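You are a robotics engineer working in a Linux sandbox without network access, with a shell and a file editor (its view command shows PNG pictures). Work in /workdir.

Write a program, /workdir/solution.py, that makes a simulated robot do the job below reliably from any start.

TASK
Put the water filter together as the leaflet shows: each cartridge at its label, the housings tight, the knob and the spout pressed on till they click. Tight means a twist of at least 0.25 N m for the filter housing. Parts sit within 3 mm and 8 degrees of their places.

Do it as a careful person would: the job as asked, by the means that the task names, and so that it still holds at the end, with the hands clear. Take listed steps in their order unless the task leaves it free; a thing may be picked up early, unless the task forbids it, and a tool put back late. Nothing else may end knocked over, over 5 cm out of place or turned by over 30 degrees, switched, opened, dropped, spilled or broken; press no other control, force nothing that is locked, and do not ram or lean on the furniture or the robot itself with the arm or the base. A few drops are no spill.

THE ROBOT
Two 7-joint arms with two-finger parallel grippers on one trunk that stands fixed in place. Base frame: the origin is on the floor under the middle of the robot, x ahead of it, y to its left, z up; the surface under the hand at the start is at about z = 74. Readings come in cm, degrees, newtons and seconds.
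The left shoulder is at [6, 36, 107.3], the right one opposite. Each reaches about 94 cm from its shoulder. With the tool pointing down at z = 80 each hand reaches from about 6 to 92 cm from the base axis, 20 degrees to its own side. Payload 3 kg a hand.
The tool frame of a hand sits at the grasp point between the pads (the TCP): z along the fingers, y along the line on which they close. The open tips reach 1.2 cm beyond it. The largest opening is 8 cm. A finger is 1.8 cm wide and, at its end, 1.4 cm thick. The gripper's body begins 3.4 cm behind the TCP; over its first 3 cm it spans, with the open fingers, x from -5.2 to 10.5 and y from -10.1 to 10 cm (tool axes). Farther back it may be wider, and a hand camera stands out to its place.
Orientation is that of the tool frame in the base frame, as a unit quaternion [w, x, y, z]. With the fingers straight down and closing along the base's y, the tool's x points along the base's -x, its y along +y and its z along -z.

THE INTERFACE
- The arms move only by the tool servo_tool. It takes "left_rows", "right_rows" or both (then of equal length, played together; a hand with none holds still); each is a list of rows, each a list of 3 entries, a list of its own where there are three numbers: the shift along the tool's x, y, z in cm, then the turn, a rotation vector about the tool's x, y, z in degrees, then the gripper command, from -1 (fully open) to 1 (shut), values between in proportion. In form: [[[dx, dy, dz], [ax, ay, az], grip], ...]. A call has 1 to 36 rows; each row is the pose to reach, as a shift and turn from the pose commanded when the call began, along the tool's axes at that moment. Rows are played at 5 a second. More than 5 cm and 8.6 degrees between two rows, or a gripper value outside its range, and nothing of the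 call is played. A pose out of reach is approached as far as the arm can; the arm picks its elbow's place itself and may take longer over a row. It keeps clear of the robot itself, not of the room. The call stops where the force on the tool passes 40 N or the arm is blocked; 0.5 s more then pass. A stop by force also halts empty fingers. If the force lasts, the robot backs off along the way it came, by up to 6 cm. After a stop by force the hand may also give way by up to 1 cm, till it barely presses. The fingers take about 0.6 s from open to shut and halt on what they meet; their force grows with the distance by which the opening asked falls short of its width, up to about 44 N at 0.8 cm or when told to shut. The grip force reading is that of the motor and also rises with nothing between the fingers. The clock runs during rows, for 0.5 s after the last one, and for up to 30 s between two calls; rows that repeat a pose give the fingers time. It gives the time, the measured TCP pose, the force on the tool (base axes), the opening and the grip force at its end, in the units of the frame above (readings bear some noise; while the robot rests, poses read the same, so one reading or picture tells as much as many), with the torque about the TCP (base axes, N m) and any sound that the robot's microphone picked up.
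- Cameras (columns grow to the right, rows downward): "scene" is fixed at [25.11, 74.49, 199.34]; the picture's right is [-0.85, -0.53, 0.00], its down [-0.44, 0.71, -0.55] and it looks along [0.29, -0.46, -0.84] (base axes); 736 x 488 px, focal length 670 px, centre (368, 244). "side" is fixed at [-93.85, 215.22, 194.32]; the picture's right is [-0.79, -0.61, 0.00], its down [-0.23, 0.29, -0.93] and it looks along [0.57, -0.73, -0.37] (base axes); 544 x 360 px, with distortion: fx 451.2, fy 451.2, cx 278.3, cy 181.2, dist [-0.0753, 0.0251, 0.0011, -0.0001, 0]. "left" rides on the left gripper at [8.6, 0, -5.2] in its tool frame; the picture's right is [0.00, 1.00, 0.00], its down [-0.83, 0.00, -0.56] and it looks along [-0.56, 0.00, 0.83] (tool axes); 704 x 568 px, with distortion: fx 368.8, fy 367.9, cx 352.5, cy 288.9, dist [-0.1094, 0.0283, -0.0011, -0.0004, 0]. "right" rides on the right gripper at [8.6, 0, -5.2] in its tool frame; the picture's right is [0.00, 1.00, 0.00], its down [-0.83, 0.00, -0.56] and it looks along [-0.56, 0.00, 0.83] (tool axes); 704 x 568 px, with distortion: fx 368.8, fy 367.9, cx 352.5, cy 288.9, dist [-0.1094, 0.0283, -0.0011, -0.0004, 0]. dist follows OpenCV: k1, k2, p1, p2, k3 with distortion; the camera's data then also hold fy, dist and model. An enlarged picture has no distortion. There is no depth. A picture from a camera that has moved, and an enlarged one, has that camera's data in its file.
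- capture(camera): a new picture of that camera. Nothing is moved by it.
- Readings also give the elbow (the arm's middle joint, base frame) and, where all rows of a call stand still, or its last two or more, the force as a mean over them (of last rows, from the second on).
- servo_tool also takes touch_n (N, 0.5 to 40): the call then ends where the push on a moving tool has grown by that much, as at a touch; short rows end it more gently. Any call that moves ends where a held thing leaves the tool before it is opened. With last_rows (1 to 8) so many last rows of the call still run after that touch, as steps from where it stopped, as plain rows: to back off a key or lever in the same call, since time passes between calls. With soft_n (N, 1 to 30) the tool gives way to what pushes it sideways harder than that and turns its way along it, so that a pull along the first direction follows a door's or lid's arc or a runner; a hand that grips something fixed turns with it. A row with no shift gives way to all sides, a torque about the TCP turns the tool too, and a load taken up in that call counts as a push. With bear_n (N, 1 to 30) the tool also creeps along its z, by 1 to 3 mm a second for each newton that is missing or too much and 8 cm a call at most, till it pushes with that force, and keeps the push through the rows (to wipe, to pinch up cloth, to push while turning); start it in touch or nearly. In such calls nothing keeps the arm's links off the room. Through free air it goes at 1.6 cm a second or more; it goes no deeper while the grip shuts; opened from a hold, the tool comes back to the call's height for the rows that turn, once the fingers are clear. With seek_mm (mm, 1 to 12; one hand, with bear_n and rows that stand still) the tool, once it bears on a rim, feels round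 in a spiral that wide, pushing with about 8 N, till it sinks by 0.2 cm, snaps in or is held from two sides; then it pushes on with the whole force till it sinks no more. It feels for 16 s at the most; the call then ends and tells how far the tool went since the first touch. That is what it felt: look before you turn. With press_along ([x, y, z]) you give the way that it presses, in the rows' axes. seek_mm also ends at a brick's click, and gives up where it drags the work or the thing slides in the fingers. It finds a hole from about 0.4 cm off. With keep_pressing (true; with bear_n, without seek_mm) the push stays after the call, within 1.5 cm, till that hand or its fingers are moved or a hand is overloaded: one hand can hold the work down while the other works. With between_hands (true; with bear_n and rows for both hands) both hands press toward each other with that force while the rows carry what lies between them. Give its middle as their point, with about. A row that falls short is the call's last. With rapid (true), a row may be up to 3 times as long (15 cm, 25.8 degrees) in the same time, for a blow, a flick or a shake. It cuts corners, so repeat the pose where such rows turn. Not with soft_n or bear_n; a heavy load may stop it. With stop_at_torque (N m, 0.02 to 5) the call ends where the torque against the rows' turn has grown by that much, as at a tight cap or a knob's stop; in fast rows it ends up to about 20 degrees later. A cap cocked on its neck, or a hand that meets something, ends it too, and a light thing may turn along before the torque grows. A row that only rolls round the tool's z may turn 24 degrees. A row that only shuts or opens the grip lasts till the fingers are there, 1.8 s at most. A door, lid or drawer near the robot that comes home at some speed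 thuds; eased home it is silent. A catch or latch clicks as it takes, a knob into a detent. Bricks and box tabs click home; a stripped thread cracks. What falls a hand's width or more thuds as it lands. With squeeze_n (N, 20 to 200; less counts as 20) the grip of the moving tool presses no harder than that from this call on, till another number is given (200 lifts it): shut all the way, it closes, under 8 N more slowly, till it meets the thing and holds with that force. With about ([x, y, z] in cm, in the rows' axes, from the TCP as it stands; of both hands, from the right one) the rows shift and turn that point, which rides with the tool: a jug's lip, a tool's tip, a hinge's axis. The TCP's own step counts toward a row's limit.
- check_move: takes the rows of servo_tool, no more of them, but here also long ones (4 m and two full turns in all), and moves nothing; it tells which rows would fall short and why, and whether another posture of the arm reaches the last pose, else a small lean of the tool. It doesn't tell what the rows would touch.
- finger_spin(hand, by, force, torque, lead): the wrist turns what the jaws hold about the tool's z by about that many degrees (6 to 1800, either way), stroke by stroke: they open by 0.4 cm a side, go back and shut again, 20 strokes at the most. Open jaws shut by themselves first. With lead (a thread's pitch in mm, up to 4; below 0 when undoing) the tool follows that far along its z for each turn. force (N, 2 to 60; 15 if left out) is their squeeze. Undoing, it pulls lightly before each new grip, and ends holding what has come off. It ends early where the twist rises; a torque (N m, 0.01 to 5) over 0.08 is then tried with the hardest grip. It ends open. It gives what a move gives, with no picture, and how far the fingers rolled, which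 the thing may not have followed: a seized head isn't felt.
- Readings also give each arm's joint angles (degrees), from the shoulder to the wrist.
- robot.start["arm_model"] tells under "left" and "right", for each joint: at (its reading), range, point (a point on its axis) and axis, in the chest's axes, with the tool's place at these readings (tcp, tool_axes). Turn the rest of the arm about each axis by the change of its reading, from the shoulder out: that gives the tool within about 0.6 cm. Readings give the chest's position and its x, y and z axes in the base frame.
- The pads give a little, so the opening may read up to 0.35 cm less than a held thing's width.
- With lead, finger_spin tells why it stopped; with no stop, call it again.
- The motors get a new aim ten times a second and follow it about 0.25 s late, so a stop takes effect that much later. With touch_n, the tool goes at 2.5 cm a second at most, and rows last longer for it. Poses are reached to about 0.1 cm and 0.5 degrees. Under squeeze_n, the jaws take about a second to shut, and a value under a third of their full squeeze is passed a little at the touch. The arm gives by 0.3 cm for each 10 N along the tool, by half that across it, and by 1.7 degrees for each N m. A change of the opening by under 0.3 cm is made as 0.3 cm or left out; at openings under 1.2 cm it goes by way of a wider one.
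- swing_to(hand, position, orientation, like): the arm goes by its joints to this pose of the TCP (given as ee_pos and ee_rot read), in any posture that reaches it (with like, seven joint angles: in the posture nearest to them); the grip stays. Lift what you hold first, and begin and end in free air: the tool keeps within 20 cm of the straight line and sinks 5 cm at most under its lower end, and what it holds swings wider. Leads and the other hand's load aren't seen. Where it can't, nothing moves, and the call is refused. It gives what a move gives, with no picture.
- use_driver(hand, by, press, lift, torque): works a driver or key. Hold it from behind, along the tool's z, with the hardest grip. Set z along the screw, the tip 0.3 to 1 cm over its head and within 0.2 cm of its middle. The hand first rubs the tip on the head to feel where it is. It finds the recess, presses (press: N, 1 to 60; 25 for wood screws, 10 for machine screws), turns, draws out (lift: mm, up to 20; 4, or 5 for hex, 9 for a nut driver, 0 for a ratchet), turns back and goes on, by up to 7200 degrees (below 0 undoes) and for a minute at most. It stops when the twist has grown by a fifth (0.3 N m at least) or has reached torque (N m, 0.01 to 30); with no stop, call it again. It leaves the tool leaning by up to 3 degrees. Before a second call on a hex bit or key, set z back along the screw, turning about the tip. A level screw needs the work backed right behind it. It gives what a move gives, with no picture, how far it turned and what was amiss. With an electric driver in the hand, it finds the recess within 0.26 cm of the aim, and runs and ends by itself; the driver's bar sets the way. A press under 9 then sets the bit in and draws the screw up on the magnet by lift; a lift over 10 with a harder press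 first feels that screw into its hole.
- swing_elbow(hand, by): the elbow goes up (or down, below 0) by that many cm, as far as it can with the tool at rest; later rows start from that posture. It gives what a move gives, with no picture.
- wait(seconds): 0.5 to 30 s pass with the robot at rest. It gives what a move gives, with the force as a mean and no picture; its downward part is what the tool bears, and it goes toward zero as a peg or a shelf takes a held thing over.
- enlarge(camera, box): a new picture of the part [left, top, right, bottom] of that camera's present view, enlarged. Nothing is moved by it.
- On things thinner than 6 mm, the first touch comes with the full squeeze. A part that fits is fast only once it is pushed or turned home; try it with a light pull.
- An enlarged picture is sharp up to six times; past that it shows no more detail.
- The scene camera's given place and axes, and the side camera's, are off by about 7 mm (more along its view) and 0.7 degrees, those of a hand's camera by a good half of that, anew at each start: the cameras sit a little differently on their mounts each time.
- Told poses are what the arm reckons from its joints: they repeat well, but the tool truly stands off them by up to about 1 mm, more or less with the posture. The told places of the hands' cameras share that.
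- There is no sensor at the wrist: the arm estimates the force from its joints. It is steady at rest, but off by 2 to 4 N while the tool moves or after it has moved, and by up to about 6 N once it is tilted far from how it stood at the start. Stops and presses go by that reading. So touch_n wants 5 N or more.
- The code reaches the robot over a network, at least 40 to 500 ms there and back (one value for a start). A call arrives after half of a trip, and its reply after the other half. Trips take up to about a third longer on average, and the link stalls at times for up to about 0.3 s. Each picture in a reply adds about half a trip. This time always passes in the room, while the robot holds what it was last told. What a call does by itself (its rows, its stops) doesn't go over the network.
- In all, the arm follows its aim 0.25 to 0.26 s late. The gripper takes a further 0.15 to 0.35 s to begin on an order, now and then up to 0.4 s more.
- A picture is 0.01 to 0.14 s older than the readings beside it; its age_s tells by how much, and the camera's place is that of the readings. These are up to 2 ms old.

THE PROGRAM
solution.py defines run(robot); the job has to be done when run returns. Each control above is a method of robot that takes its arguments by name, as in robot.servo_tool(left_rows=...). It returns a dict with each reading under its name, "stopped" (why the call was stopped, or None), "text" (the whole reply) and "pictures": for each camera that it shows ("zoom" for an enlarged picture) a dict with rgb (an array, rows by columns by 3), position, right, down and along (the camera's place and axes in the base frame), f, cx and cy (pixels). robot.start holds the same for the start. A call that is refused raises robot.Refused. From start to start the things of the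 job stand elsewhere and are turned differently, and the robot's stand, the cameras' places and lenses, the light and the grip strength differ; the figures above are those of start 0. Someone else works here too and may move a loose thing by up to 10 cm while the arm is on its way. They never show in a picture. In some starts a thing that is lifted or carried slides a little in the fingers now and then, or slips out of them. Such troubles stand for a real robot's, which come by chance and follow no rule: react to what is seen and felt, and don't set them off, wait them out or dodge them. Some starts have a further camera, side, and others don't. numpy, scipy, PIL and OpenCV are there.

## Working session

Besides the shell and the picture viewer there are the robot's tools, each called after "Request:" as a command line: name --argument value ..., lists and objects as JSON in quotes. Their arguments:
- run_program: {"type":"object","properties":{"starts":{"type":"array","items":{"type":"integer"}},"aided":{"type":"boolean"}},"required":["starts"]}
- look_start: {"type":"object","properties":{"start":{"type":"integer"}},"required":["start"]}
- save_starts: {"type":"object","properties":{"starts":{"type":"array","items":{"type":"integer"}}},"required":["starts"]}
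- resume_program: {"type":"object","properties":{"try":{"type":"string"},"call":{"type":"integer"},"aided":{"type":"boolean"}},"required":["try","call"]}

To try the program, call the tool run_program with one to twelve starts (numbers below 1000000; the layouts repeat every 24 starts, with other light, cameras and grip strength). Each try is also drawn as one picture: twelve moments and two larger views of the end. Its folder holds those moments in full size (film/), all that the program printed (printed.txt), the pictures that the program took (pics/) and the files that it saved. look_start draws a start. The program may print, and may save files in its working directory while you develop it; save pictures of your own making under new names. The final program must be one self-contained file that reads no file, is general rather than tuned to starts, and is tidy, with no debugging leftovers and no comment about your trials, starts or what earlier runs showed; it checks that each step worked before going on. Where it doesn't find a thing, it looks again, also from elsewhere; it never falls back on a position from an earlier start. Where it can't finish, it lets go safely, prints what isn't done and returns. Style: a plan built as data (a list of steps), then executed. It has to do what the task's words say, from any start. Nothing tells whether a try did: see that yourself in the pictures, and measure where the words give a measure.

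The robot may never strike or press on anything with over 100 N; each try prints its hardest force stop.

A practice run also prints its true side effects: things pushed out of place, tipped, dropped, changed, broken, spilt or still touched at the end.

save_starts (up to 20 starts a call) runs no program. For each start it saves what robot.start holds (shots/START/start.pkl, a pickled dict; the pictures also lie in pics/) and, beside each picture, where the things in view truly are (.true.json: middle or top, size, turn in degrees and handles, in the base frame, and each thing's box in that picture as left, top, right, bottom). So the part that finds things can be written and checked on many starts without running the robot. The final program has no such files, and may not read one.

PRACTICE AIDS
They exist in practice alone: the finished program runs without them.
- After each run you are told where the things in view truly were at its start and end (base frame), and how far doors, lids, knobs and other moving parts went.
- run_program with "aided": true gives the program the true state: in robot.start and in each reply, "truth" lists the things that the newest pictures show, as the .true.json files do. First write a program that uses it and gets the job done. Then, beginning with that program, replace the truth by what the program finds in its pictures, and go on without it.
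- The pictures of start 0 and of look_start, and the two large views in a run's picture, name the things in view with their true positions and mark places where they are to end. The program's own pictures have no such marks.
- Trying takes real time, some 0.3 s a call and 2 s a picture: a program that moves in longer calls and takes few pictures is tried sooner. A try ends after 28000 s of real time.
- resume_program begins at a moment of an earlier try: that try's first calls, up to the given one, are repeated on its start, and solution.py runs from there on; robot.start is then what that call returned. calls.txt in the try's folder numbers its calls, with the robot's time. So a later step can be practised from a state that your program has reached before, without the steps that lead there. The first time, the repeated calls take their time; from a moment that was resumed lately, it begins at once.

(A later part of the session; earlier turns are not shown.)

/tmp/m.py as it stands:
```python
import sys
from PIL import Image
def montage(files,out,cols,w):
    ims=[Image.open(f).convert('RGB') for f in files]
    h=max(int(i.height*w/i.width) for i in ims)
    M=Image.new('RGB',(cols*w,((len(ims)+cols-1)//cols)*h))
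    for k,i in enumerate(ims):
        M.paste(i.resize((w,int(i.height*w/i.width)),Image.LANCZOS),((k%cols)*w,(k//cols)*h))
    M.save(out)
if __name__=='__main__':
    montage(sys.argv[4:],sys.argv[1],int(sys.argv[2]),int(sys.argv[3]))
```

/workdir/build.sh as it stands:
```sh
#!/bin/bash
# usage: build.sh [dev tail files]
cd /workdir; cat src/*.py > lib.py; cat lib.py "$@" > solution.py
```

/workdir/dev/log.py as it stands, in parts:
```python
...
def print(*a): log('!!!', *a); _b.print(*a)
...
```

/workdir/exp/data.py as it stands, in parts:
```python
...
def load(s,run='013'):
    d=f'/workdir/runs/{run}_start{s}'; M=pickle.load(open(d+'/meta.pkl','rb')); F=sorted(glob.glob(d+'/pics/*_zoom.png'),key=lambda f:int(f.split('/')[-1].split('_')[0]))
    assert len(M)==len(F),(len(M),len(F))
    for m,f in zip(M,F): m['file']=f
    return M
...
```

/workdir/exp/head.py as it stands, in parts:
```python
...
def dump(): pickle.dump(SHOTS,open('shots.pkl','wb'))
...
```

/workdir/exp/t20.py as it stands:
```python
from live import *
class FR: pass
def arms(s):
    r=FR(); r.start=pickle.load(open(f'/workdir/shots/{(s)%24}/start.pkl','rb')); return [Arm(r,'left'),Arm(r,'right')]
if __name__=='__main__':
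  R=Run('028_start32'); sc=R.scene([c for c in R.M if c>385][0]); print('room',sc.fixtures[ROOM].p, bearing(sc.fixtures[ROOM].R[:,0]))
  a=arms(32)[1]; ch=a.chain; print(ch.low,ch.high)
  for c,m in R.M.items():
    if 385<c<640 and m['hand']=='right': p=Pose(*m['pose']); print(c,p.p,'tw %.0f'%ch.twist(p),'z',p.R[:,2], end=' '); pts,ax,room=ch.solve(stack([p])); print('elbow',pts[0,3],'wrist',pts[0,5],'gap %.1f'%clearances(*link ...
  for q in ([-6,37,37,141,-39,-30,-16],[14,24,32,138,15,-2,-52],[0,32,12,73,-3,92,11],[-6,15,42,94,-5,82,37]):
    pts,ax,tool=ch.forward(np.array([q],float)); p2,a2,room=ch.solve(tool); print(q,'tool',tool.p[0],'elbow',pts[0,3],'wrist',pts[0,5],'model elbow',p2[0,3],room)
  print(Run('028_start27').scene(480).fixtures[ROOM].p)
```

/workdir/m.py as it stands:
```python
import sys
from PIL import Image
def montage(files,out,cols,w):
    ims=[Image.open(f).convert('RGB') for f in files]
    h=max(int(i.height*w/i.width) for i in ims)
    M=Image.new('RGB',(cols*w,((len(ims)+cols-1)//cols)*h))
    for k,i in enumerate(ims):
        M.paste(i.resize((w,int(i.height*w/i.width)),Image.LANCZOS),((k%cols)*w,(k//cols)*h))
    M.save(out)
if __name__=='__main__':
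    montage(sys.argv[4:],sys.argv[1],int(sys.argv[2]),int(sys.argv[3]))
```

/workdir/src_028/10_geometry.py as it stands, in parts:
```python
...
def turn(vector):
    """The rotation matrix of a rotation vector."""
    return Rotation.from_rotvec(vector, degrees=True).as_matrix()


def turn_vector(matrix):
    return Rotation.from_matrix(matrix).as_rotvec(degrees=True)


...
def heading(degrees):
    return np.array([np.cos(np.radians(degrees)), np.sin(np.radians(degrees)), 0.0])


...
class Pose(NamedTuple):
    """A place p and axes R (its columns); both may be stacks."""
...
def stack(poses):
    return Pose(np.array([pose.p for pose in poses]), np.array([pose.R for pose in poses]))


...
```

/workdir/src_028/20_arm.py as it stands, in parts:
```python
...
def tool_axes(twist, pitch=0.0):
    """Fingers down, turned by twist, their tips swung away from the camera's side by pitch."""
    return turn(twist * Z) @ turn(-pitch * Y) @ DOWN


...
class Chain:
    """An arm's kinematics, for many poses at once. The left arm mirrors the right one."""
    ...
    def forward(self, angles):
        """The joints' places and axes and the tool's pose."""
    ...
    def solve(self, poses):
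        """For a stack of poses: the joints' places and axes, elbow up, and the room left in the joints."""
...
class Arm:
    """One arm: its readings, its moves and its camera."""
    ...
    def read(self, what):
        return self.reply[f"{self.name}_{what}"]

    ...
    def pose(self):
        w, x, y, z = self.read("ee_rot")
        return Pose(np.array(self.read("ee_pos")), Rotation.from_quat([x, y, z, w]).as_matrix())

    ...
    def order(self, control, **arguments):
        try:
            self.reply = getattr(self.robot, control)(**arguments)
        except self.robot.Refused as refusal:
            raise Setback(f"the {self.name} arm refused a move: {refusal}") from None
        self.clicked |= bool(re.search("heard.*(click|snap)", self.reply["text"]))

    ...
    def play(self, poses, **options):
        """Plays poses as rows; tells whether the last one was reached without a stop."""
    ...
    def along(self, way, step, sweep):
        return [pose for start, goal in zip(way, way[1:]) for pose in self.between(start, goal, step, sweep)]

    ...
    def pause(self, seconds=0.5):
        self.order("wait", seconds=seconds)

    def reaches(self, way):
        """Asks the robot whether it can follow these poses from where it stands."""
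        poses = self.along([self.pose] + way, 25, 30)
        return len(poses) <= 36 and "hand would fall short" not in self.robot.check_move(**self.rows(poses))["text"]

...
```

```bash
cd /workdir; awk '$2>="c455" && $2<="c490" && length($2)==4' runs/028_start27/log.txt | cut -c1-260; cd exp; python3 t20.py 2>&1 | tail -40
```

```text
  759 c457    track housing [45.06  3.92 76.85] tilt 90 TRUE d [-0.06 -0.02  0.05] tilt 89 yaw -3.0 0.5s
  759 c457    move set_down right housing [45.06  3.92 76.85] cost 3.3 pick[tw 89 lean 39] put[tw 74 lean 50] [45.    4.   84.22] 2.2s
  765 c460       swing_elbow right [ 37.  35.  17. 102. -28.  70. -21.] 
  766 c462    fit confirm housing [462] share 0.73 moved [0.02 0.01 0.  ] [ 0.   -0.   -0.28] at [45.09  3.92 76.85] TRUE d [-0.09 -0.02  0.05] tilt 89 yaw -3.0 
  769 c463       servo r {'touch_n': 9} [45.1   8.55 78.27] F [0.2, -1.4, 0.3] w 7.18 gf 0.1 
  771 c464       servo r {'touch_n': 7} [45.15  8.52 76.9 ] F [0.5, 0.7, 0.0] w 7.18 gf 0.1 
  775 c468       servo r {'squeeze_n': 40} [45.1   8.5  76.79] F [-0.5, 2.5, -0.4] w 5.66 gf 39.6 
  776 c469       wait r {'seconds': 0.5} [45.1   8.5  76.79] F [-0.6, 2.4, -0.4] w 5.66 gf 39.6 
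  781 c473       swing_elbow right [ 35.  32.  17. 110. -28.  54. -16.] 
  783 c475       swing_elbow right [ 27.  25.  20. 124. -24.  29. -17.] 
  786 c477       swing_elbow right [ 14.  24.  32. 138.  15.  -2. -52.] 
  790 c479       swing_elbow right [ -6.  37.  37. 141. -39. -30. -16.] 
  790 c480    fit see_held housing [480] share 0.62 moved [-0.01 -0.02  0.09] [ 0.   -0.09 -0.  ] at [45.1   4.01 82.6 ] TRUE d [ 0.   -0.01  0.  ] tilt 1 yaw -94.0 
  793 c482       servo r {'touch_n': 6} [44.98  3.95 84.26] F [0.2, -1.5, 3.3] w 5.66 gf 39.6 stopped in row 7 (right hand): the force on the tool changed by as much as was asked; the 
  796 c484    move fit 2 left housing [45.    3.95 79.62] cost 0.0 pick[tw 0 lean 0] put[tw 0 lean 0] [65.61  3.58 88.9 ] 0.4s
  800 c486       servo r {} [42.12 -7.8  95.32] F [0.0, 1.9, -0.5] w 6.86 gf 0.1 stopped in row 7 (right hand): the arm was blocked (forearm on something outside); the com
  800 c486    travel failed: the right hand was stopped on its way: stopped in row 7 (right hand): the arm was blocked (forearm on something outside); the commanded pose is now the measured one
  800 c486  !!! housing tight on neck 2: the right hand can't be drawn back
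  801 c488       servo r {} [41.69 -8.57 95.71] F [-0.1, 0.6, 0.1] w 6.86 gf 0.0 stopped in row 3 (right hand): the force on the tool passed its limit at 40 N (the reading
  801 c488    travel failed: the right hand was stopped on its way: stopped in row 3 (right hand): the force on the tool passed its limit at 40 N (the readings are from after the stop); the commanded pose is now the measured one
  801 c488  !!! housing tight on neck 2: the right hand can't be drawn back
  802 c490       servo r {} [41.67 -8.56 95.71] F [-0.4, 1.3, 0.6] w 6.86 gf 0.1 stopped in row 2 (right hand): the arm was blocked (forearm on something outside); the com
  802 c490    travel failed: the right hand was stopped on its way: stopped in row 2 (right hand): the arm was blocked (forearm on something outside); the commanded pose is now the measured one
  802 c490  !!! housing tight on neck 2: the right hand can't be drawn back
395 [ 81.41 -38.42  89.24] tw -90 z [ 0.01  0.07 -1.  ] elbow [ 35.17 -37.38 121.92] wrist [ 72.52 -39.11 109.88] gap 5.0
428 [ 56.38  -4.11 112.42] tw -0 z [-0.16 -0.01 -0.99] elbow [ 18.52 -28.52 136.52] wrist [ 52.16  -8.39 134.09] gap 5.0
431 [ 55.65 -25.26 113.48] tw 0 z [-0.25  0.   -0.97] elbow [ 13.95 -34.45 138.94] wrist [ 52.36 -26.92 135.66] gap 5.0
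434 [ 56.12 -20.31 108.14] tw -45 z [-0.03  0.02 -1.  ] elbow [ 12.   -34.19 139.35] wrist [ 48.27 -23.21 129.01] gap 5.0
437 [ 55.29 -23.44 108.62] tw 35 z [-0.06 -0.03 -1.  ] elbow [ 11.23 -34.64 139.51] wrist [ 48.07 -25.02 129.85] gap 5.0
441 [ 70.54 -25.25 106.19] tw 0 z [-0.28  0.   -0.96] elbow [ 29.13 -32.48 130.09] wrist [ 67.92 -26.54 128.48] gap 5.0
444 [ 46.21 -15.25 111.53] tw -0 z [-0.44 -0.   -0.9 ] elbow [ 12.17 -33.41 139.26] wrist [ 48.02 -18.35 133.73] gap 5.0
447 [ 79.1  -40.65  89.13] tw -0 z [-0.08  0.   -1.  ] elbow [ 34.7  -37.8  122.77] wrist [ 71.92 -40.13 110.43] gap 4.4
450 [ 81.51 -43.14  89.25] tw 90 z [ 0.   -0.07 -1.  ] elbow [ 35.29 -38.31 121.55] wrist [ 72.66 -41.28 109.84] gap 3.2
482 [ 56.3   -4.06 112.71] tw 0 z [-0.16  0.   -0.99] elbow [ 18.44 -28.59 136.57] wrist [ 52.11  -8.48 134.36] gap 5.0
485 [ 55.59 -25.2  113.43] tw -0 z [-0.25 -0.   -0.97] elbow [ 13.96 -34.43 138.93] wrist [ 52.35 -26.82 135.62] gap 5.0
488 [ 56.1  -20.32 108.19] tw -45 z [-0.03  0.03 -1.  ] elbow [ 11.89 -34.24 139.37] wrist [ 48.19 -23.36 129.02] gap 5.0
491 [ 55.27 -23.4  108.69] tw 35 z [-0.06 -0.05 -1.  ] elbow [ 11.22 -34.61 139.51] wrist [ 48.02 -24.75 129.93] gap 5.0
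494 [ 70.45 -25.31 106.06] tw -0 z [-0.28  0.01 -0.96] elbow [ 29.07 -32.55 130.16] wrist [ 67.87 -26.71 128.35] gap 5.0
497 [ 46.13 -15.2  111.59] tw -0 z [-0.44 -0.   -0.9 ] elbow [ 12.08 -33.45 139.28] wrist [ 47.93 -18.38 133.78] gap 5.0
500 [ 79.17 -40.73  89.2 ] tw 0 z [-0.08  0.   -1.  ] elbow [ 34.73 -37.84 122.71] wrist [ 71.99 -40.22 110.5 ] gap 4.3
503 [ 81.31 -43.1   89.24] tw 90 z [ 0.01 -0.08 -1.  ] elbow [ 35.15 -38.28 121.85] wrist [ 72.41 -41.21 109.8 ] gap 3.3
535 [ 56.33  -4.07 112.69] tw -0 z [-0.16 -0.   -0.99] elbow [ 18.45 -28.56 136.56] wrist [ 52.11  -8.43 134.34] gap 5.0
538 [ 55.65 -25.22 113.44] tw 0 z [-0.25  0.01 -0.97] elbow [ 13.94 -34.46 138.94] wrist [ 52.36 -26.98 135.61] gap 5.0
541 [ 56.1  -20.38 108.13] tw -45 z [-0.02  0.02 -1.  ] elbow [ 11.89 -34.22 139.37] wrist [ 48.14 -23.25 128.96] gap 5.0
544 [ 55.34 -23.39 108.64] tw 35 z [-0.07 -0.04 -1.  ] elbow [ 11.39 -34.59 139.48] wrist [ 48.23 -24.89 129.92] gap 5.0
548 [ 70.39 -25.19 106.19] tw -0 z [-0.28 -0.   -0.96] elbow [ 28.96 -32.44 130.25] wrist [ 67.73 -26.42 128.48] gap 5.0
551 [ 46.2  -15.31 111.57] tw 0 z [-0.44  0.   -0.9 ] elbow [ 12.11 -33.47 139.28] wrist [ 48.03 -18.57 133.74] gap 5.0
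554 [ 79.13 -40.74  89.39] tw 0 z [-0.07  0.   -1.  ] elbow [ 34.65 -37.86 122.87] wrist [ 71.91 -40.26 110.68] gap 4.2
557 [ 81.38 -38.52  89.19] tw -90 z [-0.    0.07 -1.  ] elbow [ 35.24 -37.4  121.78] wrist [ 72.64 -39.15 109.9 ] gap 5.0
589 [ 56.25  -4.01 112.69] tw 0 z [-0.16 -0.   -0.99] elbow [ 18.41 -28.56 136.57] wrist [ 52.03  -8.37 134.34] gap 5.0
592 [ 55.6  -25.22 113.43] tw -0 z [-0.24  0.   -0.97] elbow [ 13.87 -34.45 138.96] wrist [ 52.27 -26.89 135.6 ] gap 5.0
595 [ 56.09 -20.33 108.12] tw -45 z [-0.02  0.03 -1.  ] elbow [ 11.84 -34.24 139.38] wrist [ 48.09 -23.32 128.92] gap 5.0
598 [ 55.3  -23.46 108.69] tw 35 z [-0.07 -0.04 -1.  ] elbow [ 11.4  -34.59 139.48] wrist [ 48.26 -24.89 129.99] gap 5.0
602 [ 70.43 -25.29 106.25] tw 0 z [-0.28  0.   -0.96] elbow [ 29.06 -32.5  130.16] wrist [ 67.85 -26.58 128.55] gap 5.0
605 [ 46.15 -15.13 111.44] tw -0 z [-0.44  0.   -0.9 ] elbow [ 12.03 -33.47 139.29] wrist [ 47.86 -18.4  133.62] gap 5.0
608 [ 79.2  -40.69  89.24] tw 0 z [-0.07 -0.   -1.  ] elbow [ 34.7  -37.8  122.78] wrist [ 71.93 -40.13 110.51] gap 4.4
611 [ 81.39 -38.49  89.21] tw -90 z [ 0.    0.07 -1.  ] elbow [ 35.23 -37.42 121.8 ] wrist [ 72.62 -39.18 109.91] gap 5.0
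617 [ 79.91 -42.13  83.56] tw 71 z [ 0.23  0.28 -0.93] elbow [ 34.38 -39.65 123.04] wrist [ 67.46 -43.55 102.23] gap 2.1
631 [42.63 -0.37 84.38] tw -30 z [-0.81  0.48 -0.34] elbow [ 30.04 -24.68 126.29] wrist [ 55.13 -12.38  98.7 ] gap 5.0
[-6, 37, 37, 141, -39, -30, -16] tool [45.23  4.17 87.6 ] elbow [ 30.67 -33.6  128.57] wrist [ 37.23 -15.78  94.19] model elbow [ 18.54 -24.36 135.12] [31.77]
[14, 24, 32, 138, 15, -2, -52] tool [45.24  4.7  85.51] elbow [ 23.62 -27.1  133.32] wrist [ 34.37  -7.04 101.32] model elbow [ 18.33 -21.54 133.86] [12.31]
[0, 32, 12, 73, -3, 92, 11] tool [ 70.49 -25.34 105.95] elbow [ 29.59 -34.29 129.82] wrist [ 68.18 -27.15 128.25] model elbow [ 29.29 -32.51 129.92] [35.]
[-6, 15, 42, 94, -5, 82, 37] tool [ 56.33  -3.94 112.58] elbow [ 20.6  -31.98 136.23] wrist [ 52.5   -9.17 134.12] model elbow [ 18.38 -28.56 136.59] [56.]
[103.05 -61.23  74.  ]
```

```bash
cd /workdir; ls runs/028_start32 | grep -v '^d0\|^d1' ; sed -n 390,400p runs/028_start32/calls.txt | cut -c1-300; df -h /workdir | tail -1; du -sh runs
```

```text
calls.txt
film
film.png
log.txt
meta.pkl
pics
printed.txt
solution.py
390 675.8 s check_move
391 679.6 s servo_tool
392 679.8 s enlarge
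393 680.0 s check_move
394 683.9 s servo_tool
395 684.0 s enlarge
396 687.6 s check_move
397 692.3 s servo_tool
398 693.6 s servo_tool
399 694.7 s servo_tool
400 695.6 s servo_tool
/dev/vda        252G  5.0G   77G   7% /
3.5G	runs
```

```bash
cd /workdir; cat > dev/t_null.py <<'EOF'


def run(robot):
    import pickle
    arm = Arm(robot, "right"); rng = np.random.default_rng(1); rec = []
    def note(tag): rec.append((tag, arm.reply["clock"], np.array(arm.read("joint angles")), tuple(arm.pose), np.array(arm.read("elbow")), arm.reply["stopped"])); pickle.dump((rec, {k: v for k, v in robot.start.items() if k != 'pictures'}), open("null.pkl", "wb"))
    note("start")
    for k in range(14):
        goal = Pose(np.array([rng.uniform(45, 66), rng.uniform(-22, 0), rng.uniform(104, 112)]), turn(rng.uniform(0, 45) * heading(rng.uniform(0, 360))) @ tool_axes(rng.uniform(-70, 90)))
        points, axes, room = arm.chain.solve(stack([goal]))
        if room[0] < 5 or not arm.reaches([goal]): continue
        poses = arm.along([arm.pose, goal], 4, 7.5)
        for i in range(0, len(poses), 4):
            arm.play(poses[i:i + 4]); note("play")
        arm.pause(2); note("wait")
        if k % 2:
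            with suppress(Setback): arm.order("swing_elbow", hand="right", by=10)
            note("elbow"); print(arm.reply["text"][:200])
        if k % 4 == 3:
            q = np.array(arm.read("joint angles")); q[2] = -25
            x, y, z, w = Rotation.from_matrix(arm.pose.R).as_quat()
            try: arm.order("swing_to", hand="right", position=arm.pose.p.tolist(), orientation=[w, x, y, z], like=q.tolist())
            except Setback as e: print(e)
            note("swing"); print(arm.reply["text"][:200])
EOF
./build.sh dev/t_null.py; awk '$2>="c1021" && $2<="c1040" && length($2)==5' runs/028_start25/log.txt | cut -c1-260; echo; awk '$2>="c1395" && length($2)==5' runs/028_start25/log.txt | cut -c1-260; grep -i spout runs/028_start25/log.txt | head -20 | cut -c1-220
```

```text
 1818 c1021   fit track_base base [1018, 1021] share 0.95 moved [ 0.02 -0.02  0.  ] [-0.   0.   0.1] at [72.63 -0.88 77.5 ] TRUE d [ 0.07 -0.12 -0.4 ] tilt 0 yaw -93.0 yaw -92.6
 1818 c1021   fit check_seat collar [1018, 1021] share 0.43 moved [ 0.11 -0.01 -0.07] [ 0.  0. -0.] at [ 69.39 -13.26  78.13] TRUE d [ 0.01 -0.04  0.07] tilt 0 yaw 30.0 
 1818 c1021 ===== spout clicked into the socket real 5328 cpu 211
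 1818 c1021   move fit t right spout [ 71.72 -40.51  83.3 ] cost 5.1 pick[tw 168 lean 1] put[tw 177 lean 0] [ 68.82 -13.23  91.3 ] 0.1s
 1826 c1027   fit judged_spout spout [1024, 1027] share 0.43 moved [0.03 0.49 0.01] [2.05 0.58 4.44] at [ 71.75 -40.01  83.31] TRUE d [ 0.32 -0.51 -0.14] tilt 1 yaw -99.0 yaw -96.8
 1826 c1027   track spout [ 71.75 -40.01  83.31] tilt 3 TRUE d [-3.25 -0.09 -0.11] tilt 1 yaw -99.0 0.1s
 1826 c1027   move fit t right spout [ 71.75 -40.01  83.31] cost 5.4 pick[tw 173 lean 3] put[tw 177 lean 0] [ 68.82 -13.23  91.3 ] 0.2s
 1837 c1031      swing_elbow right [ -25.   28.   23.  101.   -9.   54. -165.] 
 1839 c1033      swing_elbow right [ -26.   28.   24.  101.  -10.   54. -172.] 
 1839 c1034   fit confirm spout [1034] share 0.22 moved [-0.   -0.02 -0.  ] [ 0.   -0.    1.01] at [ 71.75 -40.03  83.31] TRUE d [ 0.33 -0.43 -0.14] tilt 1 yaw -99.0 yaw -95.8
 1839 c1034 !!! spout clicked into the socket: the spout is not where it was
 1845 c1037      swing_elbow right [-26. -25.  21. 147.  12.  56. -64.] 
 1848 c1039      swing_elbow right [-17. -48.  12. 158.   9.  70. -12.] 

 2322 c1400   fit judged_spout spout [1397, 1400] share 0.47 moved [0.01 0.5  0.01] [1.98 0.64 4.34] at [ 71.79 -40.06  83.31] TRUE d [ 0.28 -0.47 -0.12] tilt 1 yaw -99.0 yaw -96.9
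 2322 c1400   track spout [ 71.79 -40.06  83.31] tilt 3 TRUE d [-3.29 -0.04 -0.11] tilt 1 yaw -99.0 0.1s
 2322 c1400   move fit t right spout [ 71.79 -40.06  83.31] cost 5.4 pick[tw 173 lean 2] put[tw 177 lean 0] [ 68.78 -13.32  91.3 ] 0.1s
 2329 c1403      swing_elbow right [-22.  23.  20. 104.  -5.  54. -34.] 
 2334 c1405      swing_elbow right [ -34.   30.   33.  101.  -15.   54. -161.] 
 2337 c1407      swing_elbow right [ -26.   28.   24.  101.  -10.   54. -172.] 
 2337 c1408   fit confirm spout [1408] share 0.31 moved [ 0.01 -0.05 -0.  ] [ 0.   -0.    0.16] at [ 71.8  -40.11  83.31] TRUE d [ 0.27 -0.41 -0.12] tilt 1 yaw -99.0 yaw -96.8
 2340 c1409      servo r {'touch_n': 9} [ 71.33 -40.43  90.36] F [-2.4, 0.7, -0.4] w 2.65 gf 0.0 
 2341 c1410      servo r {'touch_n': 7} [ 71.32 -40.34  88.94] F [-1.7, 1.0, -0.2] w 2.65 gf 0.1 
 2343 c1411      servo r {'squeeze_n': 40} [ 71.33 -40.35  88.95] F [-1.2, -0.1, 0.6] w 1.17 gf 24.1 
 2344 c1412      wait r {'seconds': 0.5} [ 71.33 -40.34  88.95] F [-1.2, 0.0, 0.7] w 1.17 gf 24.3 
 2351 c1416      swing_elbow right [   6.   29.   16.   98.  -10.   54. -151.] 
 2351 c1417   fit see_held spout [1417] share 0.37 moved [ 0.21  0.01 -0.02] [-0.1   1.88  0.  ] at [ 69.6  -13.32  89.23] TRUE d [ 0.09 -0.7   0.1 ] tilt 4 yaw -86.0 yaw -93.4
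 2351 c1417   fit track_base base [1417] share 0.65 moved [ 0.02  0.05 -0.  ] [-0.   -0.   -0.07] at [72.66 -0.94 77.5 ] TRUE d [ 0.04 -0.06 -0.4 ] tilt 0 yaw -93.0 yaw -92.8
 2354 c1419      servo r {'touch_n': 6} [ 68.8  -13.27  93.45] F [-2.2, -0.1, -0.6] w 1.17 gf 24.0 stopped in row 7 (right hand): the force on the tool changed by as much as was asked; the 
 2372 c1420      servo r {'bear_n': 8, 'seek_mm': 4, 'press_along': [0.03, -0.0, 1.0]} [ 68.87 -13.23  93.25] F [-3.6, 2.4, 9.1] w 1.17 gf 23.9  the right tool went since the first touch: [0.05, 0.03, -0.19]
 2373 c1421      servo r {'touch_n': 6} [ 68.89 -13.28  93.24] F [-1.7, 0.8, 1.3] w 1.17 gf 23.5 stopped in row 3 (right hand): the force on the tool changed by as much as was asked; the 
 2390 c1422      servo r {'bear_n': 8, 'seek_mm': 4, 'press_along': [0.03, -0.0, 1.0]} [ 68.89 -13.24  93.06] F [-2.7, 1.4, 6.0] w 1.17 gf 23.9  the right tool went since the first touch: [0.03, 0.07, -0.2]
 2391 c1423      servo r {'touch_n': 6} [ 68.89 -13.34  93.04] F [-2.5, 1.6, 0.4] w 1.17 gf 23.9 stopped in row 2 (right hand): the force on the tool changed by as much as was asked; the 
 2408 c1424      servo r {'bear_n': 8, 'seek_mm': 4, 'press_along': [0.03, -0.0, 1.0]} [ 69.02 -13.36  92.85] F [-2.1, 0.9, 6.4] w 1.17 gf 24.4  the right tool went since the first touch: [0.1, -0.06, -0.2]
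 2408 c1424 !!! spout clicked into the socket: the spout does not go on
 2414 c1427      servo r {'touch_n': 6} [ 71.22 -40.43  91.82] F [-2.3, -0.3, 0.6] w 1.17 gf 23.8 stopped in row 5 (right hand): the force on the tool changed by as much as was asked; the 
 2431 c1428      servo r {'bear_n': 8, 'seek_mm': 4, 'press_along': [0.0, 0.05, 1.0]} [ 71.13 -40.41  91.51] F [-0.1, -1.2, 5.7] w 1.14 gf 24.2  the right tool went since the first touch: [-0.14, 0.06, -0.27]
 2432 c1429      servo r {'touch_n': 6} [ 71.1  -40.36  91.47] F [-0.7, 1.5, 0.2] w 1.12 gf 23.8 stopped in row 3 (right hand): the force on the tool changed by as much as was asked; the 
 2444 c1430      servo r {'bear_n': 8, 'seek_mm': 4, 'press_along': [-0.0, 0.05, 1.0]} [ 70.76 -40.09  90.93] F [-1.2, 0.3, -0.5] w 0.0 gf 16.7 stopped in row 4 (right hand): the held thing left the tool; the commanded pose is now the the right tool went since
 2446 c1431      servo r {'touch_n': 6} [ 70.77 -40.1   88.46] F [-0.8, 1.6, 1.2] w 0.0 gf 17.1 
 2449 c1433 !!! Not done: spout clicked into the socket
 2457 c1437      swing_elbow right [-20. -48.  15. 158.  12.  70. -15.] 
 2457 c1437 END real 6505 cpu 250
   83 c68     fit judged_spout spout [5, 8, 11] share 0.40 moved [ 0.11 -0.43 -0.  ] [-1.21 -0.29 -2.23] at [ 72.03 -41.02  83.3 ] TRUE d [-0.    0.21 -0.06] tilt 1 yaw -99.0 yaw -101.4
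   83 c68        spout [ 72.03 -41.02  83.3 ] tilt 1 TRUE d [-3.53  0.92 -0.1 ] tilt 1 yaw -99.0
  383 c269    fit judged_spout spout [237, 240, 243] share 0.44 moved [ 0.   -0.09 -0.  ] [ 1.11 -0.4  -2.38] at [ 71.93 -40.7   83.3 ] TRUE d [ 0.1  -0.12 -0.09] tilt 1 yaw -99.0 yaw -101.6
  383 c269       spout [ 71.93 -40.7   83.3 ] tilt 1 TRUE d [-3.43  0.6  -0.1 ] tilt 1 yaw -99.0
  513 c356    fit judged_spout spout [324, 327, 330] share 0.42 moved [ 0.15 -0.15 -0.  ] [ 0.54 -0.56 -1.02] at [ 72.06 -40.74  83.3 ] TRUE d [-0.02  0.   -0.07] tilt 1 yaw -99.0 yaw -100.2
  513 c356       spout [ 72.06 -40.74  83.3 ] tilt 1 TRUE d [-3.56  0.64 -0.1 ] tilt 1 yaw -99.0
  811 c525    fit judged_spout spout [494, 497, 500] share 0.43 moved [ 0.13 -0.15 -0.  ] [ 0.42 -0.81 -1.32] at [ 72.05 -40.75  83.3 ] TRUE d [-0.01 -0.   -0.05] tilt 1 yaw -99.0 yaw -100.5
  811 c525       spout [ 72.05 -40.75  83.3 ] tilt 1 TRUE d [-3.55  0.65 -0.1 ] tilt 1 yaw -99.0
 1092 c661    fit judged_spout spout [630, 633, 636] share 0.44 moved [-0.11  0.01 -0.  ] [ 1.02  0.04 -1.99] at [ 71.82 -40.57  83.3 ] TRUE d [ 0.21 -0.23 -0.11] tilt 1 yaw -99.0 yaw -101.1
 1092 c661       spout [ 71.82 -40.57  83.3 ] tilt 1 TRUE d [-3.32  0.47 -0.1 ] tilt 1 yaw -99.0
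 1523 c884    fit judged_spout spout [853, 856, 859] share 0.41 moved [-0.21  0.09 -0.  ] [ 1.03 -0.5  -2.12] at [ 71.72 -40.51  83.3 ] TRUE d [ 0.31 -0.3  -0.08] tilt 1 yaw -99.0 yaw -101.2
 1523 c884       spout [ 71.72 -40.51  83.3 ] tilt 1 TRUE d [-3.22  0.41 -0.1 ] tilt 1 yaw -99.0
 1818 c1021 ===== spout clicked into the socket real 5328 cpu 211
 1818 c1021   move fit t right spout [ 71.72 -40.51  83.3 ] cost 5.1 pick[tw 168 lean 1] put[tw 177 lean 0] [ 68.82 -13.23  91.3 ] 0.1s
 1826 c1027   fit judged_spout spout [1024, 1027] share 0.43 moved [0.03 0.49 0.01] [2.05 0.58 4.44] at [ 71.75 -40.01  83.31] TRUE d [ 0.32 -0.51 -0.14] tilt 1 yaw -99.0 yaw -96.8
 1826 c1027   track spout [ 71.75 -40.01  83.31] tilt 3 TRUE d [-3.25 -0.09 -0.11] tilt 1 yaw -99.0 0.1s
 1826 c1027   move fit t right spout [ 71.75 -40.01  83.31] cost 5.4 pick[tw 173 lean 3] put[tw 177 lean 0] [ 68.82 -13.23  91.3 ] 0.2s
 1839 c1034   fit confirm spout [1034] share 0.22 moved [-0.   -0.02 -0.  ] [ 0.   -0.    1.01] at [ 71.75 -40.03  83.31] TRUE d [ 0.33 -0.43 -0.14] tilt 1 yaw -99.0 yaw -95.8
 1839 c1034 !!! spout clicked into the socket: the spout is not where it was
 1887 c1075   fit judged_spout spout [1043, 1046, 1049] share 0.44 moved [-0.16  0.06 -0.  ] [ 0.97 -0.53 -1.78] at [ 71.76 -40.54  83.3 ] TRUE d [ 0.27 -0.24 -0.07] tilt 1 yaw -99.0 yaw -101.0
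```

Request:
run_program --starts '[24]'

```text
start 24: the program ran to its end; ended at 92 s after 74 calls; force stops 0; side effects: none; picture: runs/029_start24/film.png
truly, at the start (base frame, cm): filter base middle [68.6, 4.6, 77.1], turned -84.0 degrees; housing seal middle [63.3, 45.0, 76.3], turned -95.0 degrees; sediment cartridge middle [75.9, 37.1, 79.9], turned -57.0 degrees; housing seal middle [62.6, 36.5, 76.3], turned -95.0 degrees; carbon cartridge middle [74.8, 26.6, 79.9], turned -159.0 degrees; housing seal middle [61.8, 28.0, 76.3], turned -95.0 degrees; mineral cartridge middle [75.9, 45.8, 79.9], turned -137.0 degrees; spout collar middle [80.6, -36.5, 74.7], turned -17.0 degrees; filter housing middle [72.4, -19.3, 80.8], turned -89.0 degrees; filter housing middle [73.3, -30.5, 78.1], turned 82.0 degrees; filter housing middle [71.5, -52.4, 76.9], turned 101.0 degrees; flow knob middle [59.6, -27.7, 76.3], turned 2.0 degrees; swivel spout middle [61.5, -35.9, 83.2], turned -89.0 degrees; cartridge board middle [67.5, 36.1, 75.2], turned -95.0 degrees; housing board middle [67.1, -28.3, 76.3], turned -89.0 degrees
truly, at the end (base frame, cm): filter base middle [68.6, 4.6, 77.1], turned -84.0 degrees; housing seal middle [63.3, 45.0, 76.3], turned -95.0 degrees; sediment cartridge middle [75.9, 37.1, 79.9], turned -57.0 degrees; housing seal middle [62.6, 36.5, 76.3], turned -95.0 degrees; carbon cartridge middle [74.8, 26.6, 79.9], turned -159.0 degrees; housing seal middle [61.8, 28.0, 76.3], turned -95.0 degrees; mineral cartridge middle [75.9, 45.8, 79.9], turned -137.0 degrees; spout collar middle [80.6, -36.5, 74.7], turned -17.0 degrees; filter housing middle [72.4, -19.3, 80.8], turned -89.0 degrees; filter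 housing middle [73.3, -30.5, 78.1], turned 82.0 degrees; filter housing middle [71.5, -52.4, 76.9], turned 101.0 degrees; flow knob middle [59.6, -27.7, 76.3], turned 2.0 degrees; swivel spout middle [61.5, -35.9, 83.2], turned -89.0 degrees; water filter leaflet middle [91.7, 5.2, 87.3], turned -89.0 degrees; cartridge board middle [67.5, 36.1, 75.2], turned -95.0 degrees; housing board middle [67.1, -28.3, 76.3], turned -89.0 degrees
clock: 11.6
left_ee_pos: [48.85, 19.02, 107.09]
left_ee_rot: [-0.001, 0.001, 1.0, 0.0]
left_force: [-0.6, 0.1, 0.2]
left_moment: [0.04, -0.08, -0.02]
left_gripper_width: 8.0
left_gripper_force: 0.1
le
clock: 24.9
left_ee_pos: [48.85, 19.03, 107.09]
left_ee_rot: [-0.001, 0.001, 1.0, 0.0]
left_force: [-0.1, 0.7, 0.0]
left_moment: [-0.05, 0.0, -0.02]
left_gripper_width: 8.0
left_gripper_force: 0.1
lef
clock: 26.2
left_ee_pos: [48.86, 19.01, 107.09]
left_ee_rot: [-0.001, 0.001, 1.0, 0.0]
left_force: [0.2, 0.6, 0.7]
left_moment: [0.1, 0.05, 0.0]
left_gripper_width: 8.0
left_gripper_force: 0.1
left_jo
clock: 37.6
left_ee_pos: [48.85, 19.03, 107.09]
left_ee_rot: [-0.001, 0.001, 1.0, 0.0]
left_force: [0.7, 1.3, 1.1]
left_moment: [-0.11, 0.19, 0.04]
left_gripper_width: 8.0
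left_gripper_force: 0.1
left
clock: 47.4
left_ee_pos: [48.84, 19.02, 107.09]
left_ee_rot: [-0.001, 0.001, 1.0, 0.0]
left_force: [0.9, 0.6, 0.6]
left_moment: [0.02, 0.21, -0.1]
left_gripper_width: 8.0
left_gripper_force: 0.1
left_
clock: 48.4
left_ee_pos: [48.84, 19.02, 107.09]
left_ee_rot: [-0.001, 0.001, 1.0, 0.0]
left_force: [0.9, 0.6, 0.6]
left_moment: [0.04, 0.23, -0.09]
left_gripper_width: 8.0
left_gripper_force: 0.1
left
clock: 63.0
left_ee_pos: [48.85, 19.03, 107.09]
left_ee_rot: [-0.001, 0.001, 1.0, 0.0]
left_force: [0.6, 0.9, 0.8]
left_moment: [-0.07, 0.14, -0.04]
left_gripper_width: 8.0
left_gripper_force: 0.0
lef
clock: 75.3
left_ee_pos: [48.85, 19.03, 107.09]
left_ee_rot: [-0.001, 0.001, 1.0, 0.0]
left_force: [1.7, 1.5, -0.4]
left_moment: [-0.11, 0.27, -0.02]
left_gripper_width: 8.0
left_gripper_force: 0.1
le
clock: 76.4
left_ee_pos: [48.85, 19.01, 107.09]
left_ee_rot: [-0.001, 0.001, 1.0, 0.0]
left_force: [1.2, 1.8, -0.4]
left_moment: [-0.11, 0.13, 0.05]
left_gripper_width: 8.0
left_gripper_force: 0.2
lef
clock: 92.0
left_ee_pos: [48.85, 19.02, 107.09]
left_ee_rot: [-0.001, 0.001, 1.0, 0.0]
left_force: [1.5, 1.5, 0.3]
left_moment: [-0.07, 0.04, 0.04]
left_gripper_width: 8.0
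left_gripper_force: 0.0
left
```

```bash
cd /workdir/exp; cat > t21.py <<'EOF'
from t20 import *
rec,start=pickle.load(open('/workdir/runs/029_start24/null.pkl','rb'))
ch=Chain(start,'right')
def dls(q,pose,W):
    q=q[None].copy(); P=stack([pose])
    for _ in range(30):
        points, axes, tool = ch.forward(q)
        error = np.hstack([(P.p - tool.p) / 30, np.radians(turn_vector(P.R @ tool.R.transpose(0, 2, 1)))])
        cols = np.concatenate([np.cross(axes, tool.p[:, None] - points) / 30, axes], 2) * W[:, None]
        n = cols.transpose(0, 2, 1) @ cols + 1e-4 * np.eye(6)
        q+= np.degrees((cols @ np.linalg.solve(n, error[..., None]))[..., 0]) * W*.3
    return q[0]
for a,b in zip(rec,rec[1:]):
    pose=Pose(*b[3]); q=dls(a[2],pose,np.ones(7)); m=ch.solve(stack([pose]))
    print('%-6s %5.1f'%(b[0],b[1]-a[1]),b[2].round(),'dls err',(q-b[2]).round(1),'elbow',b[4].round(),'model',(m[0][0,3]-b[4]).round(1),b[5] or '')
EOF
python3 t21.py
```

```text
play     1.4 [18. 16. 13. 94.  0. 94. 33.] dls err [-0.1 -0.2  0.2  0.2  0.  -0.1  0.1] elbow [ 21. -29. 135.] model [-0.8  1.2  0.1] 
play     1.2 [ 25.  48.  14.  49.   1. 125.  40.] dls err [-0.1 -0.2  0.2  0.4 -0.1 -0.2  0.1] elbow [ 31. -22. 123.] model [-0.9  1.3  0.2] 
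wait     2.6 [ 25.  48.  14.  49.   1. 125.  40.] dls err [ 0.1  0.1 -0.  -0.  -0.   0.1 -0. ] elbow [ 31. -22. 122.] model [-0.8  1.3  0.1] 
play     1.4 [17. 25. 14. 83. -3. 94. 24.] dls err [ 0.  -0.   0.1  0.  -0.1 -0.1  0.1] elbow [ 25. -28. 133.] model [-1.   1.7  0.1] 
play     1.6 [ 11.   9.  12. 105.  -3.  64.   8.] dls err [-0.1  0.1  0.1 -0.1  0.1  0.1 -0.1] elbow [ 19. -32. 137.] model [-0.4  0.9 -0. ] 
wait     2.6 [ 11.   9.  12. 105.  -3.  64.   8.] dls err [ 0.   0.1 -0.  -0.1 -0.1  0.   0. ] elbow [ 19. -32. 137.] model [-0.3  0.8 -0. ] 
elbow    0.8 [ 11.   9.  12. 105.  -3.  64.   8.] dls err [ 0.   0.1 -0.  -0.1 -0.1  0.   0. ] elbow [ 19. -32. 137.] model [-0.3  0.8 -0. ] 
play     1.4 [ 13.   6.  15. 111.  14.  69.  23.] dls err [-0.  -0.1 -0.   0.1  0.  -0.1 -0.1] elbow [ 17. -31. 138.] model [-0.3  0.7  0. ] 
play     0.8 [ 13.   6.  16. 112.  19.  70.  26.] dls err [ 0.   0.   0.   0.  -0.1 -0.   0. ] elbow [ 16. -31. 138.] model [-0.4  0.7  0. ] 
wait     2.5 [ 13.   6.  16. 112.  19.  70.  26.] dls err [-0.  -0.1 -0.   0.2  0.  -0.1 -0.1] elbow [ 16. -31. 138.] model [-0.4  0.7  0. ] 
play     1.6 [ 12.   1.  16. 116.  11.  71.   3.] dls err [-0.1 -0.   0.1 -0.1  0.   0.1  0. ] elbow [ 14. -32. 139.] model [-0.   0.1  0. ] 
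play     1.3 [ 12.  -3.  16. 119.   3.  71. -21.] dls err [-0.1  0.1  0.1  0.  -0.   0.  -0.1] elbow [ 12. -33. 139.] model [ 0.2 -0.4  0. ] 
play     1.4 [ 13.  -8.  15. 123.  -4.  72. -44.] dls err [-0.1  0.1  0.1 -0.   0.   0.   0. ] elbow [  9. -33. 140.] model [ 0.6 -1.   0. ] 
play     0.9 [ 13. -10.  14. 124.  -8.  73. -57.] dls err [-0.  -0.1  0.  -0.   0.  -0.  -0. ] elbow [  8. -33. 140.] model [ 0.6 -1.2  0. ] 
wait     2.6 [ 13. -10.  14. 124.  -8.  73. -57.] dls err [ 0.1 -0.  -0.1 -0.   0.  -0.  -0. ] elbow [  8. -33. 140.] model [ 0.6 -1.2  0. ] 
elbow    0.8 [ 13. -10.  14. 124.  -8.  73. -57.] dls err [-0.  -0.  -0.  -0.   0.1 -0.  -0. ] elbow [  8. -33. 140.] model [ 0.6 -1.2  0. ] 
swing    1.3 [ 30.  -9.  -2. 124. -11.  73. -55.] dls err [-17.2  -0.3  16.3   0.1   2.7  -0.5  -2.3] elbow [  9. -35. 140.] model [-0.   0.1  0. ] 
play     1.5 [ 27.  17.  -3.  92.   7.  78. -63.] dls err [ 0.6 -0.1 -0.8  0.1  0.3 -0.1 -0.2] elbow [ 22. -28. 135.] model [ 0.1 -0.4  0. ] 
play     0.9 [ 28.  25.  -5.  81.  12.  81. -65.] dls err [-2.4 -0.   3.  -0.1 -1.3 -0.1  0.7] elbow [ 25. -27. 132.] model [ 0.3 -0.8 -0. ] 
wait     2.5 [ 28.  25.  -5.  81.  12.  81. -65.] dls err [-0.   0.1 -0.  -0.1  0.   0.1 -0. ] elbow [ 25. -27. 132.] model [ 0.3 -0.8  0. ] 
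play     1.6 [ 35.   6.  -9. 109. -12.  64. -50.] dls err [ 0.6 -0.  -0.6  0.1  0.   0.   0. ] elbow [ 16. -30. 138.] model [ 0.2 -0.4 -0. ] 
play     1.5 [ 35.  -8.  -7. 129. -43.  58. -26.] dls err [ 0.6 -0.1 -0.6  0.  -0.   0.   0. ] elbow [ 10. -35. 140.] model [-0.3  0.4  0. ] 
wait     2.6 [ 35.  -8.  -7. 129. -42.  58. -26.] dls err [ 0.   0.  -0.  -0.   0.1 -0.  -0.1] elbow [ 10. -35. 140.] model [-0.3  0.4  0. ] 
elbow    0.8 [ 35.  -8.  -7. 129. -42.  58. -26.] dls err [-0.   0.  -0.  -0.   0.1 -0.  -0.1] elbow [ 10. -35. 140.] model [-0.3  0.4  0. ] 
play     1.5 [ 39. -12.  -7. 131. -17.  60. -29.] dls err [ 0.4  0.1 -0.4 -0.  -0.  -0.  -0.1] elbow [  8. -36. 140.] model [-0.5  0.7  0. ] 
play     0.9 [ 42. -14.  -7. 133.  -6.  60. -30.] dls err [ 0.2  0.  -0.2  0.  -0.1  0.1  0.2] elbow [  7. -36. 140.] model [-0.5  0.8  0. ] 
wait     2.6 [ 42. -14.  -7. 133.  -6.  60. -30.] dls err [-0.  -0.1 -0.   0.   0.  -0.   0.1] elbow [  7. -36. 140.] model [-0.5  0.8  0. ] 
play     1.4 [ 36.   4.  -8. 108. -20.  78. -17.] dls err [ 0.4 -0.  -0.4  0.1  0.  -0.1  0.1] elbow [ 15. -31. 138.] model [ 0.1 -0.3 -0. ] 
wait     2.6 [ 36.   4.  -8. 108. -21.  78. -17.] dls err [-0.   0.   0.  -0.1 -0.1  0.  -0.1] elbow [ 15. -31. 138.] model [ 0.2 -0.3 -0. ] 
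elbow    0.8 [ 36.   4.  -8. 108. -21.  78. -17.] dls err [-0.   0.  -0.  -0.  -0.1  0.  -0.1] elbow [ 15. -31. 138.] model [ 0.2 -0.3 -0. ] 
swing    1.0 [ 36.   4.  -8. 108. -21.  78. -17.] dls err [-0.   0.  -0.  -0.  -0.1  0.  -0.1] elbow [ 15. -31. 138.] model [ 0.2 -0.3 -0. ] 
play     1.5 [ 34.   6.  -7. 104.   1.  86. -27.] dls err [ 0.4  0.  -0.5 -0.1  0.2  0.1 -0. ] elbow [ 16. -30. 138.] model [ 0.2 -0.3 -0. ] 
play     1.4 [ 32.   9.  -5. 102.  21.  91. -34.] dls err [ 0.4 -0.  -0.5  0.   0.  -0.  -0. ] elbow [ 17. -30. 137.] model [ 0.2 -0.3  0. ] 
play     0.9 [ 32.  10.  -5. 102.  26.  93. -36.] dls err [ 0.   0.  -0.1  0.1  0.1 -0.  -0. ] elbow [ 18. -30. 137.] model [ 0.1 -0.3  0. ] 
wait     2.6 [ 32.  10.  -5. 102.  26.  93. -36.] dls err [-0.   0.  -0.   0.1  0.1 -0.  -0. ] elbow [ 18. -30. 137.] model [ 0.1 -0.3  0. ] 
play     1.4 [ 31.  -6.  -6. 122.  23.  72. -26.] dls err [ 0.3  0.1 -0.3 -0.1 -0.1  0.   0. ] elbow [ 11. -34. 140.] model [-0.   0.3 -0. ] 
play     1.3 [ 28. -19.  -5. 138.  22.  51. -16.] dls err [ 0.   0.  -0.1 -0.   0.   0.   0.1] elbow [  4. -38. 140.] model [-0.3  0.9 -0. ] 
play     1.4 [ 26. -29.  -6. 152.  29.  29. -12.] dls err [-0.1  0.   0.2 -0.   0.1  0.1 -0.1] elbow [ -1. -40. 139.] model [-0.4  1.5  0.1] 
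play     0.7 [ 26. -31.  -7. 155.  33.  24. -13.] dls err [-0.1  0.   0.1  0.  -0.1 -0.   0.3] elbow [ -2. -41. 139.] model [-0.6  2.1  0.1] 
wait     2.6 [ 26. -31.  -7. 155.  33.  24. -13.] dls err [ 0.  -0.  -0.1 -0.1 -0.   0.1 -0.1] elbow [ -2. -41. 139.] model [-0.6  2.   0.2] 
elbow    0.8 [ 26. -31.  -7. 155.  33.  24. -13.] dls err [ 0.  -0.  -0.1 -0.1 -0.   0.1 -0.1] elbow [ -2. -41. 139.] model [-0.6  2.   0.2] 
play     1.5 [ 14. -27.   5. 154.  28.  23.  15.] dls err [ 0.  -0.1  0.1  0.1  0.1 -0.  -0. ] elbow [ -1. -37. 139.] model [ 0.3 -1.3 -0. ] 
play     0.7 [ 10. -27.   8. 153.  26.  23.  22.] dls err [ 0.1  0.  -0.1  0.   0.1 -0.1 -0.1] elbow [ -1. -36. 139.] model [ 0.5 -1.9  0.1] 
wait     2.6 [ 10. -27.   8. 153.  26.  23.  22.] dls err [ 0.   0.   0.   0.   0.1 -0.1  0. ] elbow [ -1. -36. 139.] model [ 0.5 -1.9  0.1] 
play     1.4 [ 13. -19.   5. 139.  24.  50.  18.] dls err [ 0.2 -0.  -0.1  0.  -0.2  0.   0.1] elbow [  4. -36. 140.] model [ 0.3 -0.9 -0. ] 
play     1.3 [ 15.  -6.   4. 123.  27.  72.  12.] dls err [ 0.3 -0.1 -0.3  0.  -0.  -0.  -0.1] elbow [ 10. -34. 140.] model [ 0.  -0.2  0. ] 
play     1.4 [ 16.   7.   4. 107.  34.  93.   6.] dls err [ 0.1  0.  -0.2  0.1  0.   0.  -0. ] elbow [ 18. -32. 138.] model [-0.   0.2 -0. ] 
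wait     2.6 [ 16.   7.   4. 107.  34.  93.   6.] dls err [ 0.1  0.  -0.  -0.   0.   0.  -0.1] elbow [ 18. -32. 138.] model [-0.   0.2 -0. ] 
elbow    0.8 [ 16.   7.   4. 107.  34.  93.   6.] dls err [ 0.   0.   0.  -0.   0.   0.  -0.1] elbow [ 18. -32. 138.] model [-0.   0.2 -0. ] 
swing    1.1 [ 24.   7.  -4. 107.  35.  94.   6.] dls err [-8.  -0.1  8.4  0.2 -0.7 -0.7  0.6] elbow [ 17. -32. 138.] model [ 0.1 -0.3 -0. ] 
play     1.4 [ 24.   9.  -4. 103.  24.  86. -16.] dls err [ 0.3 -0.  -0.2 -0.  -0.  -0.   0. ] elbow [ 18. -31. 137.] model [ 0.1 -0.2  0. ] 
play     1.4 [ 29.  10.  -8. 101.  13.  77. -37.] dls err [-5.  -0.1  5.4  0.  -0.9 -0.1  0.6] elbow [ 19. -30. 137.] model [ 0.3 -0.6  0. ] 
play     1.4 [ 29.  12.  -8. 101.   1.  67. -56.] dls err [ 0.3 -0.  -0.3 -0.   0.1 -0.   0. ] elbow [ 19. -30. 136.] model [ 0.3 -0.6  0. ] 
wait     2.5 [ 29.  12.  -8. 101.   1.  67. -56.] dls err [ 0.  0. -0.  0.  0. -0.  0.] elbow [ 19. -30. 136.] model [ 0.3 -0.6  0.1] 
play     1.4 [ 32.  12.  -9. 102.   0.  63. -24.] dls err [ 0.4 -0.  -0.4  0.1  0.1  0.  -0.1] elbow [ 19. -29. 137.] model [ 0.3 -0.7  0. ] 
play     1.4 [ 36.  12. -10. 102.  -1.  61.   7.] dls err [ 0.5  0.1 -0.5 -0.   0.2  0.1 -0.1] elbow [ 19. -29. 136.] model [ 0.4 -0.8  0. ] 
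play     1.4 [ 39.  12. -11. 102.  -2.  58.  37.] dls err [ 0.4  0.  -0.4 -0.   0.1 -0.1 -0.1] elbow [ 18. -28. 137.] model [ 0.5 -0.8 -0. ] 
play     1.3 [ 43.  13. -12. 101.  -2.  56.  69.] dls err [ 0.4  0.  -0.4 -0.   0.1 -0.1 -0.1] elbow [ 18. -27. 136.] model [ 0.6 -1.  -0. ] 
wait     2.6 [ 43.  13. -12. 102.  -2.  56.  69.] dls err [-0.   0.  -0.  -0.   0.1  0.   0. ] elbow [ 18. -27. 136.] model [ 0.7 -1.  -0. ] 
elbow    0.8 [ 43.  13. -12. 102.  -2.  56.  69.] dls err [-0.   0.  -0.  -0.   0.1  0.   0. ] elbow [ 18. -27. 136.] model [ 0.7 -1.  -0. ] 
```

```bash
cd /workdir; ls runs/028_start25/ | grep -E 'd10(24|27|34)|d14(08|17)'; python3 m.py v/a.png 3 700 runs/028_start25/d1024_track.jpg runs/028_start25/d1027_track.jpg runs/028_start25/d1034_confirm_spout.jpg runs/028_start25/d1408_confirm_spout.jpg runs/028_start25/d1417_see_held_spout.jpg
```

```text
d1024_judged_spout_spout.jpg
d1024_track.jpg
d1027_judged_spout_spout.jpg
d1027_track.jpg
d1034_confirm_spout.jpg
d1408_confirm_spout.jpg
d1417_see_held_spout.jpg
d1417_track_base_base.jpg
```

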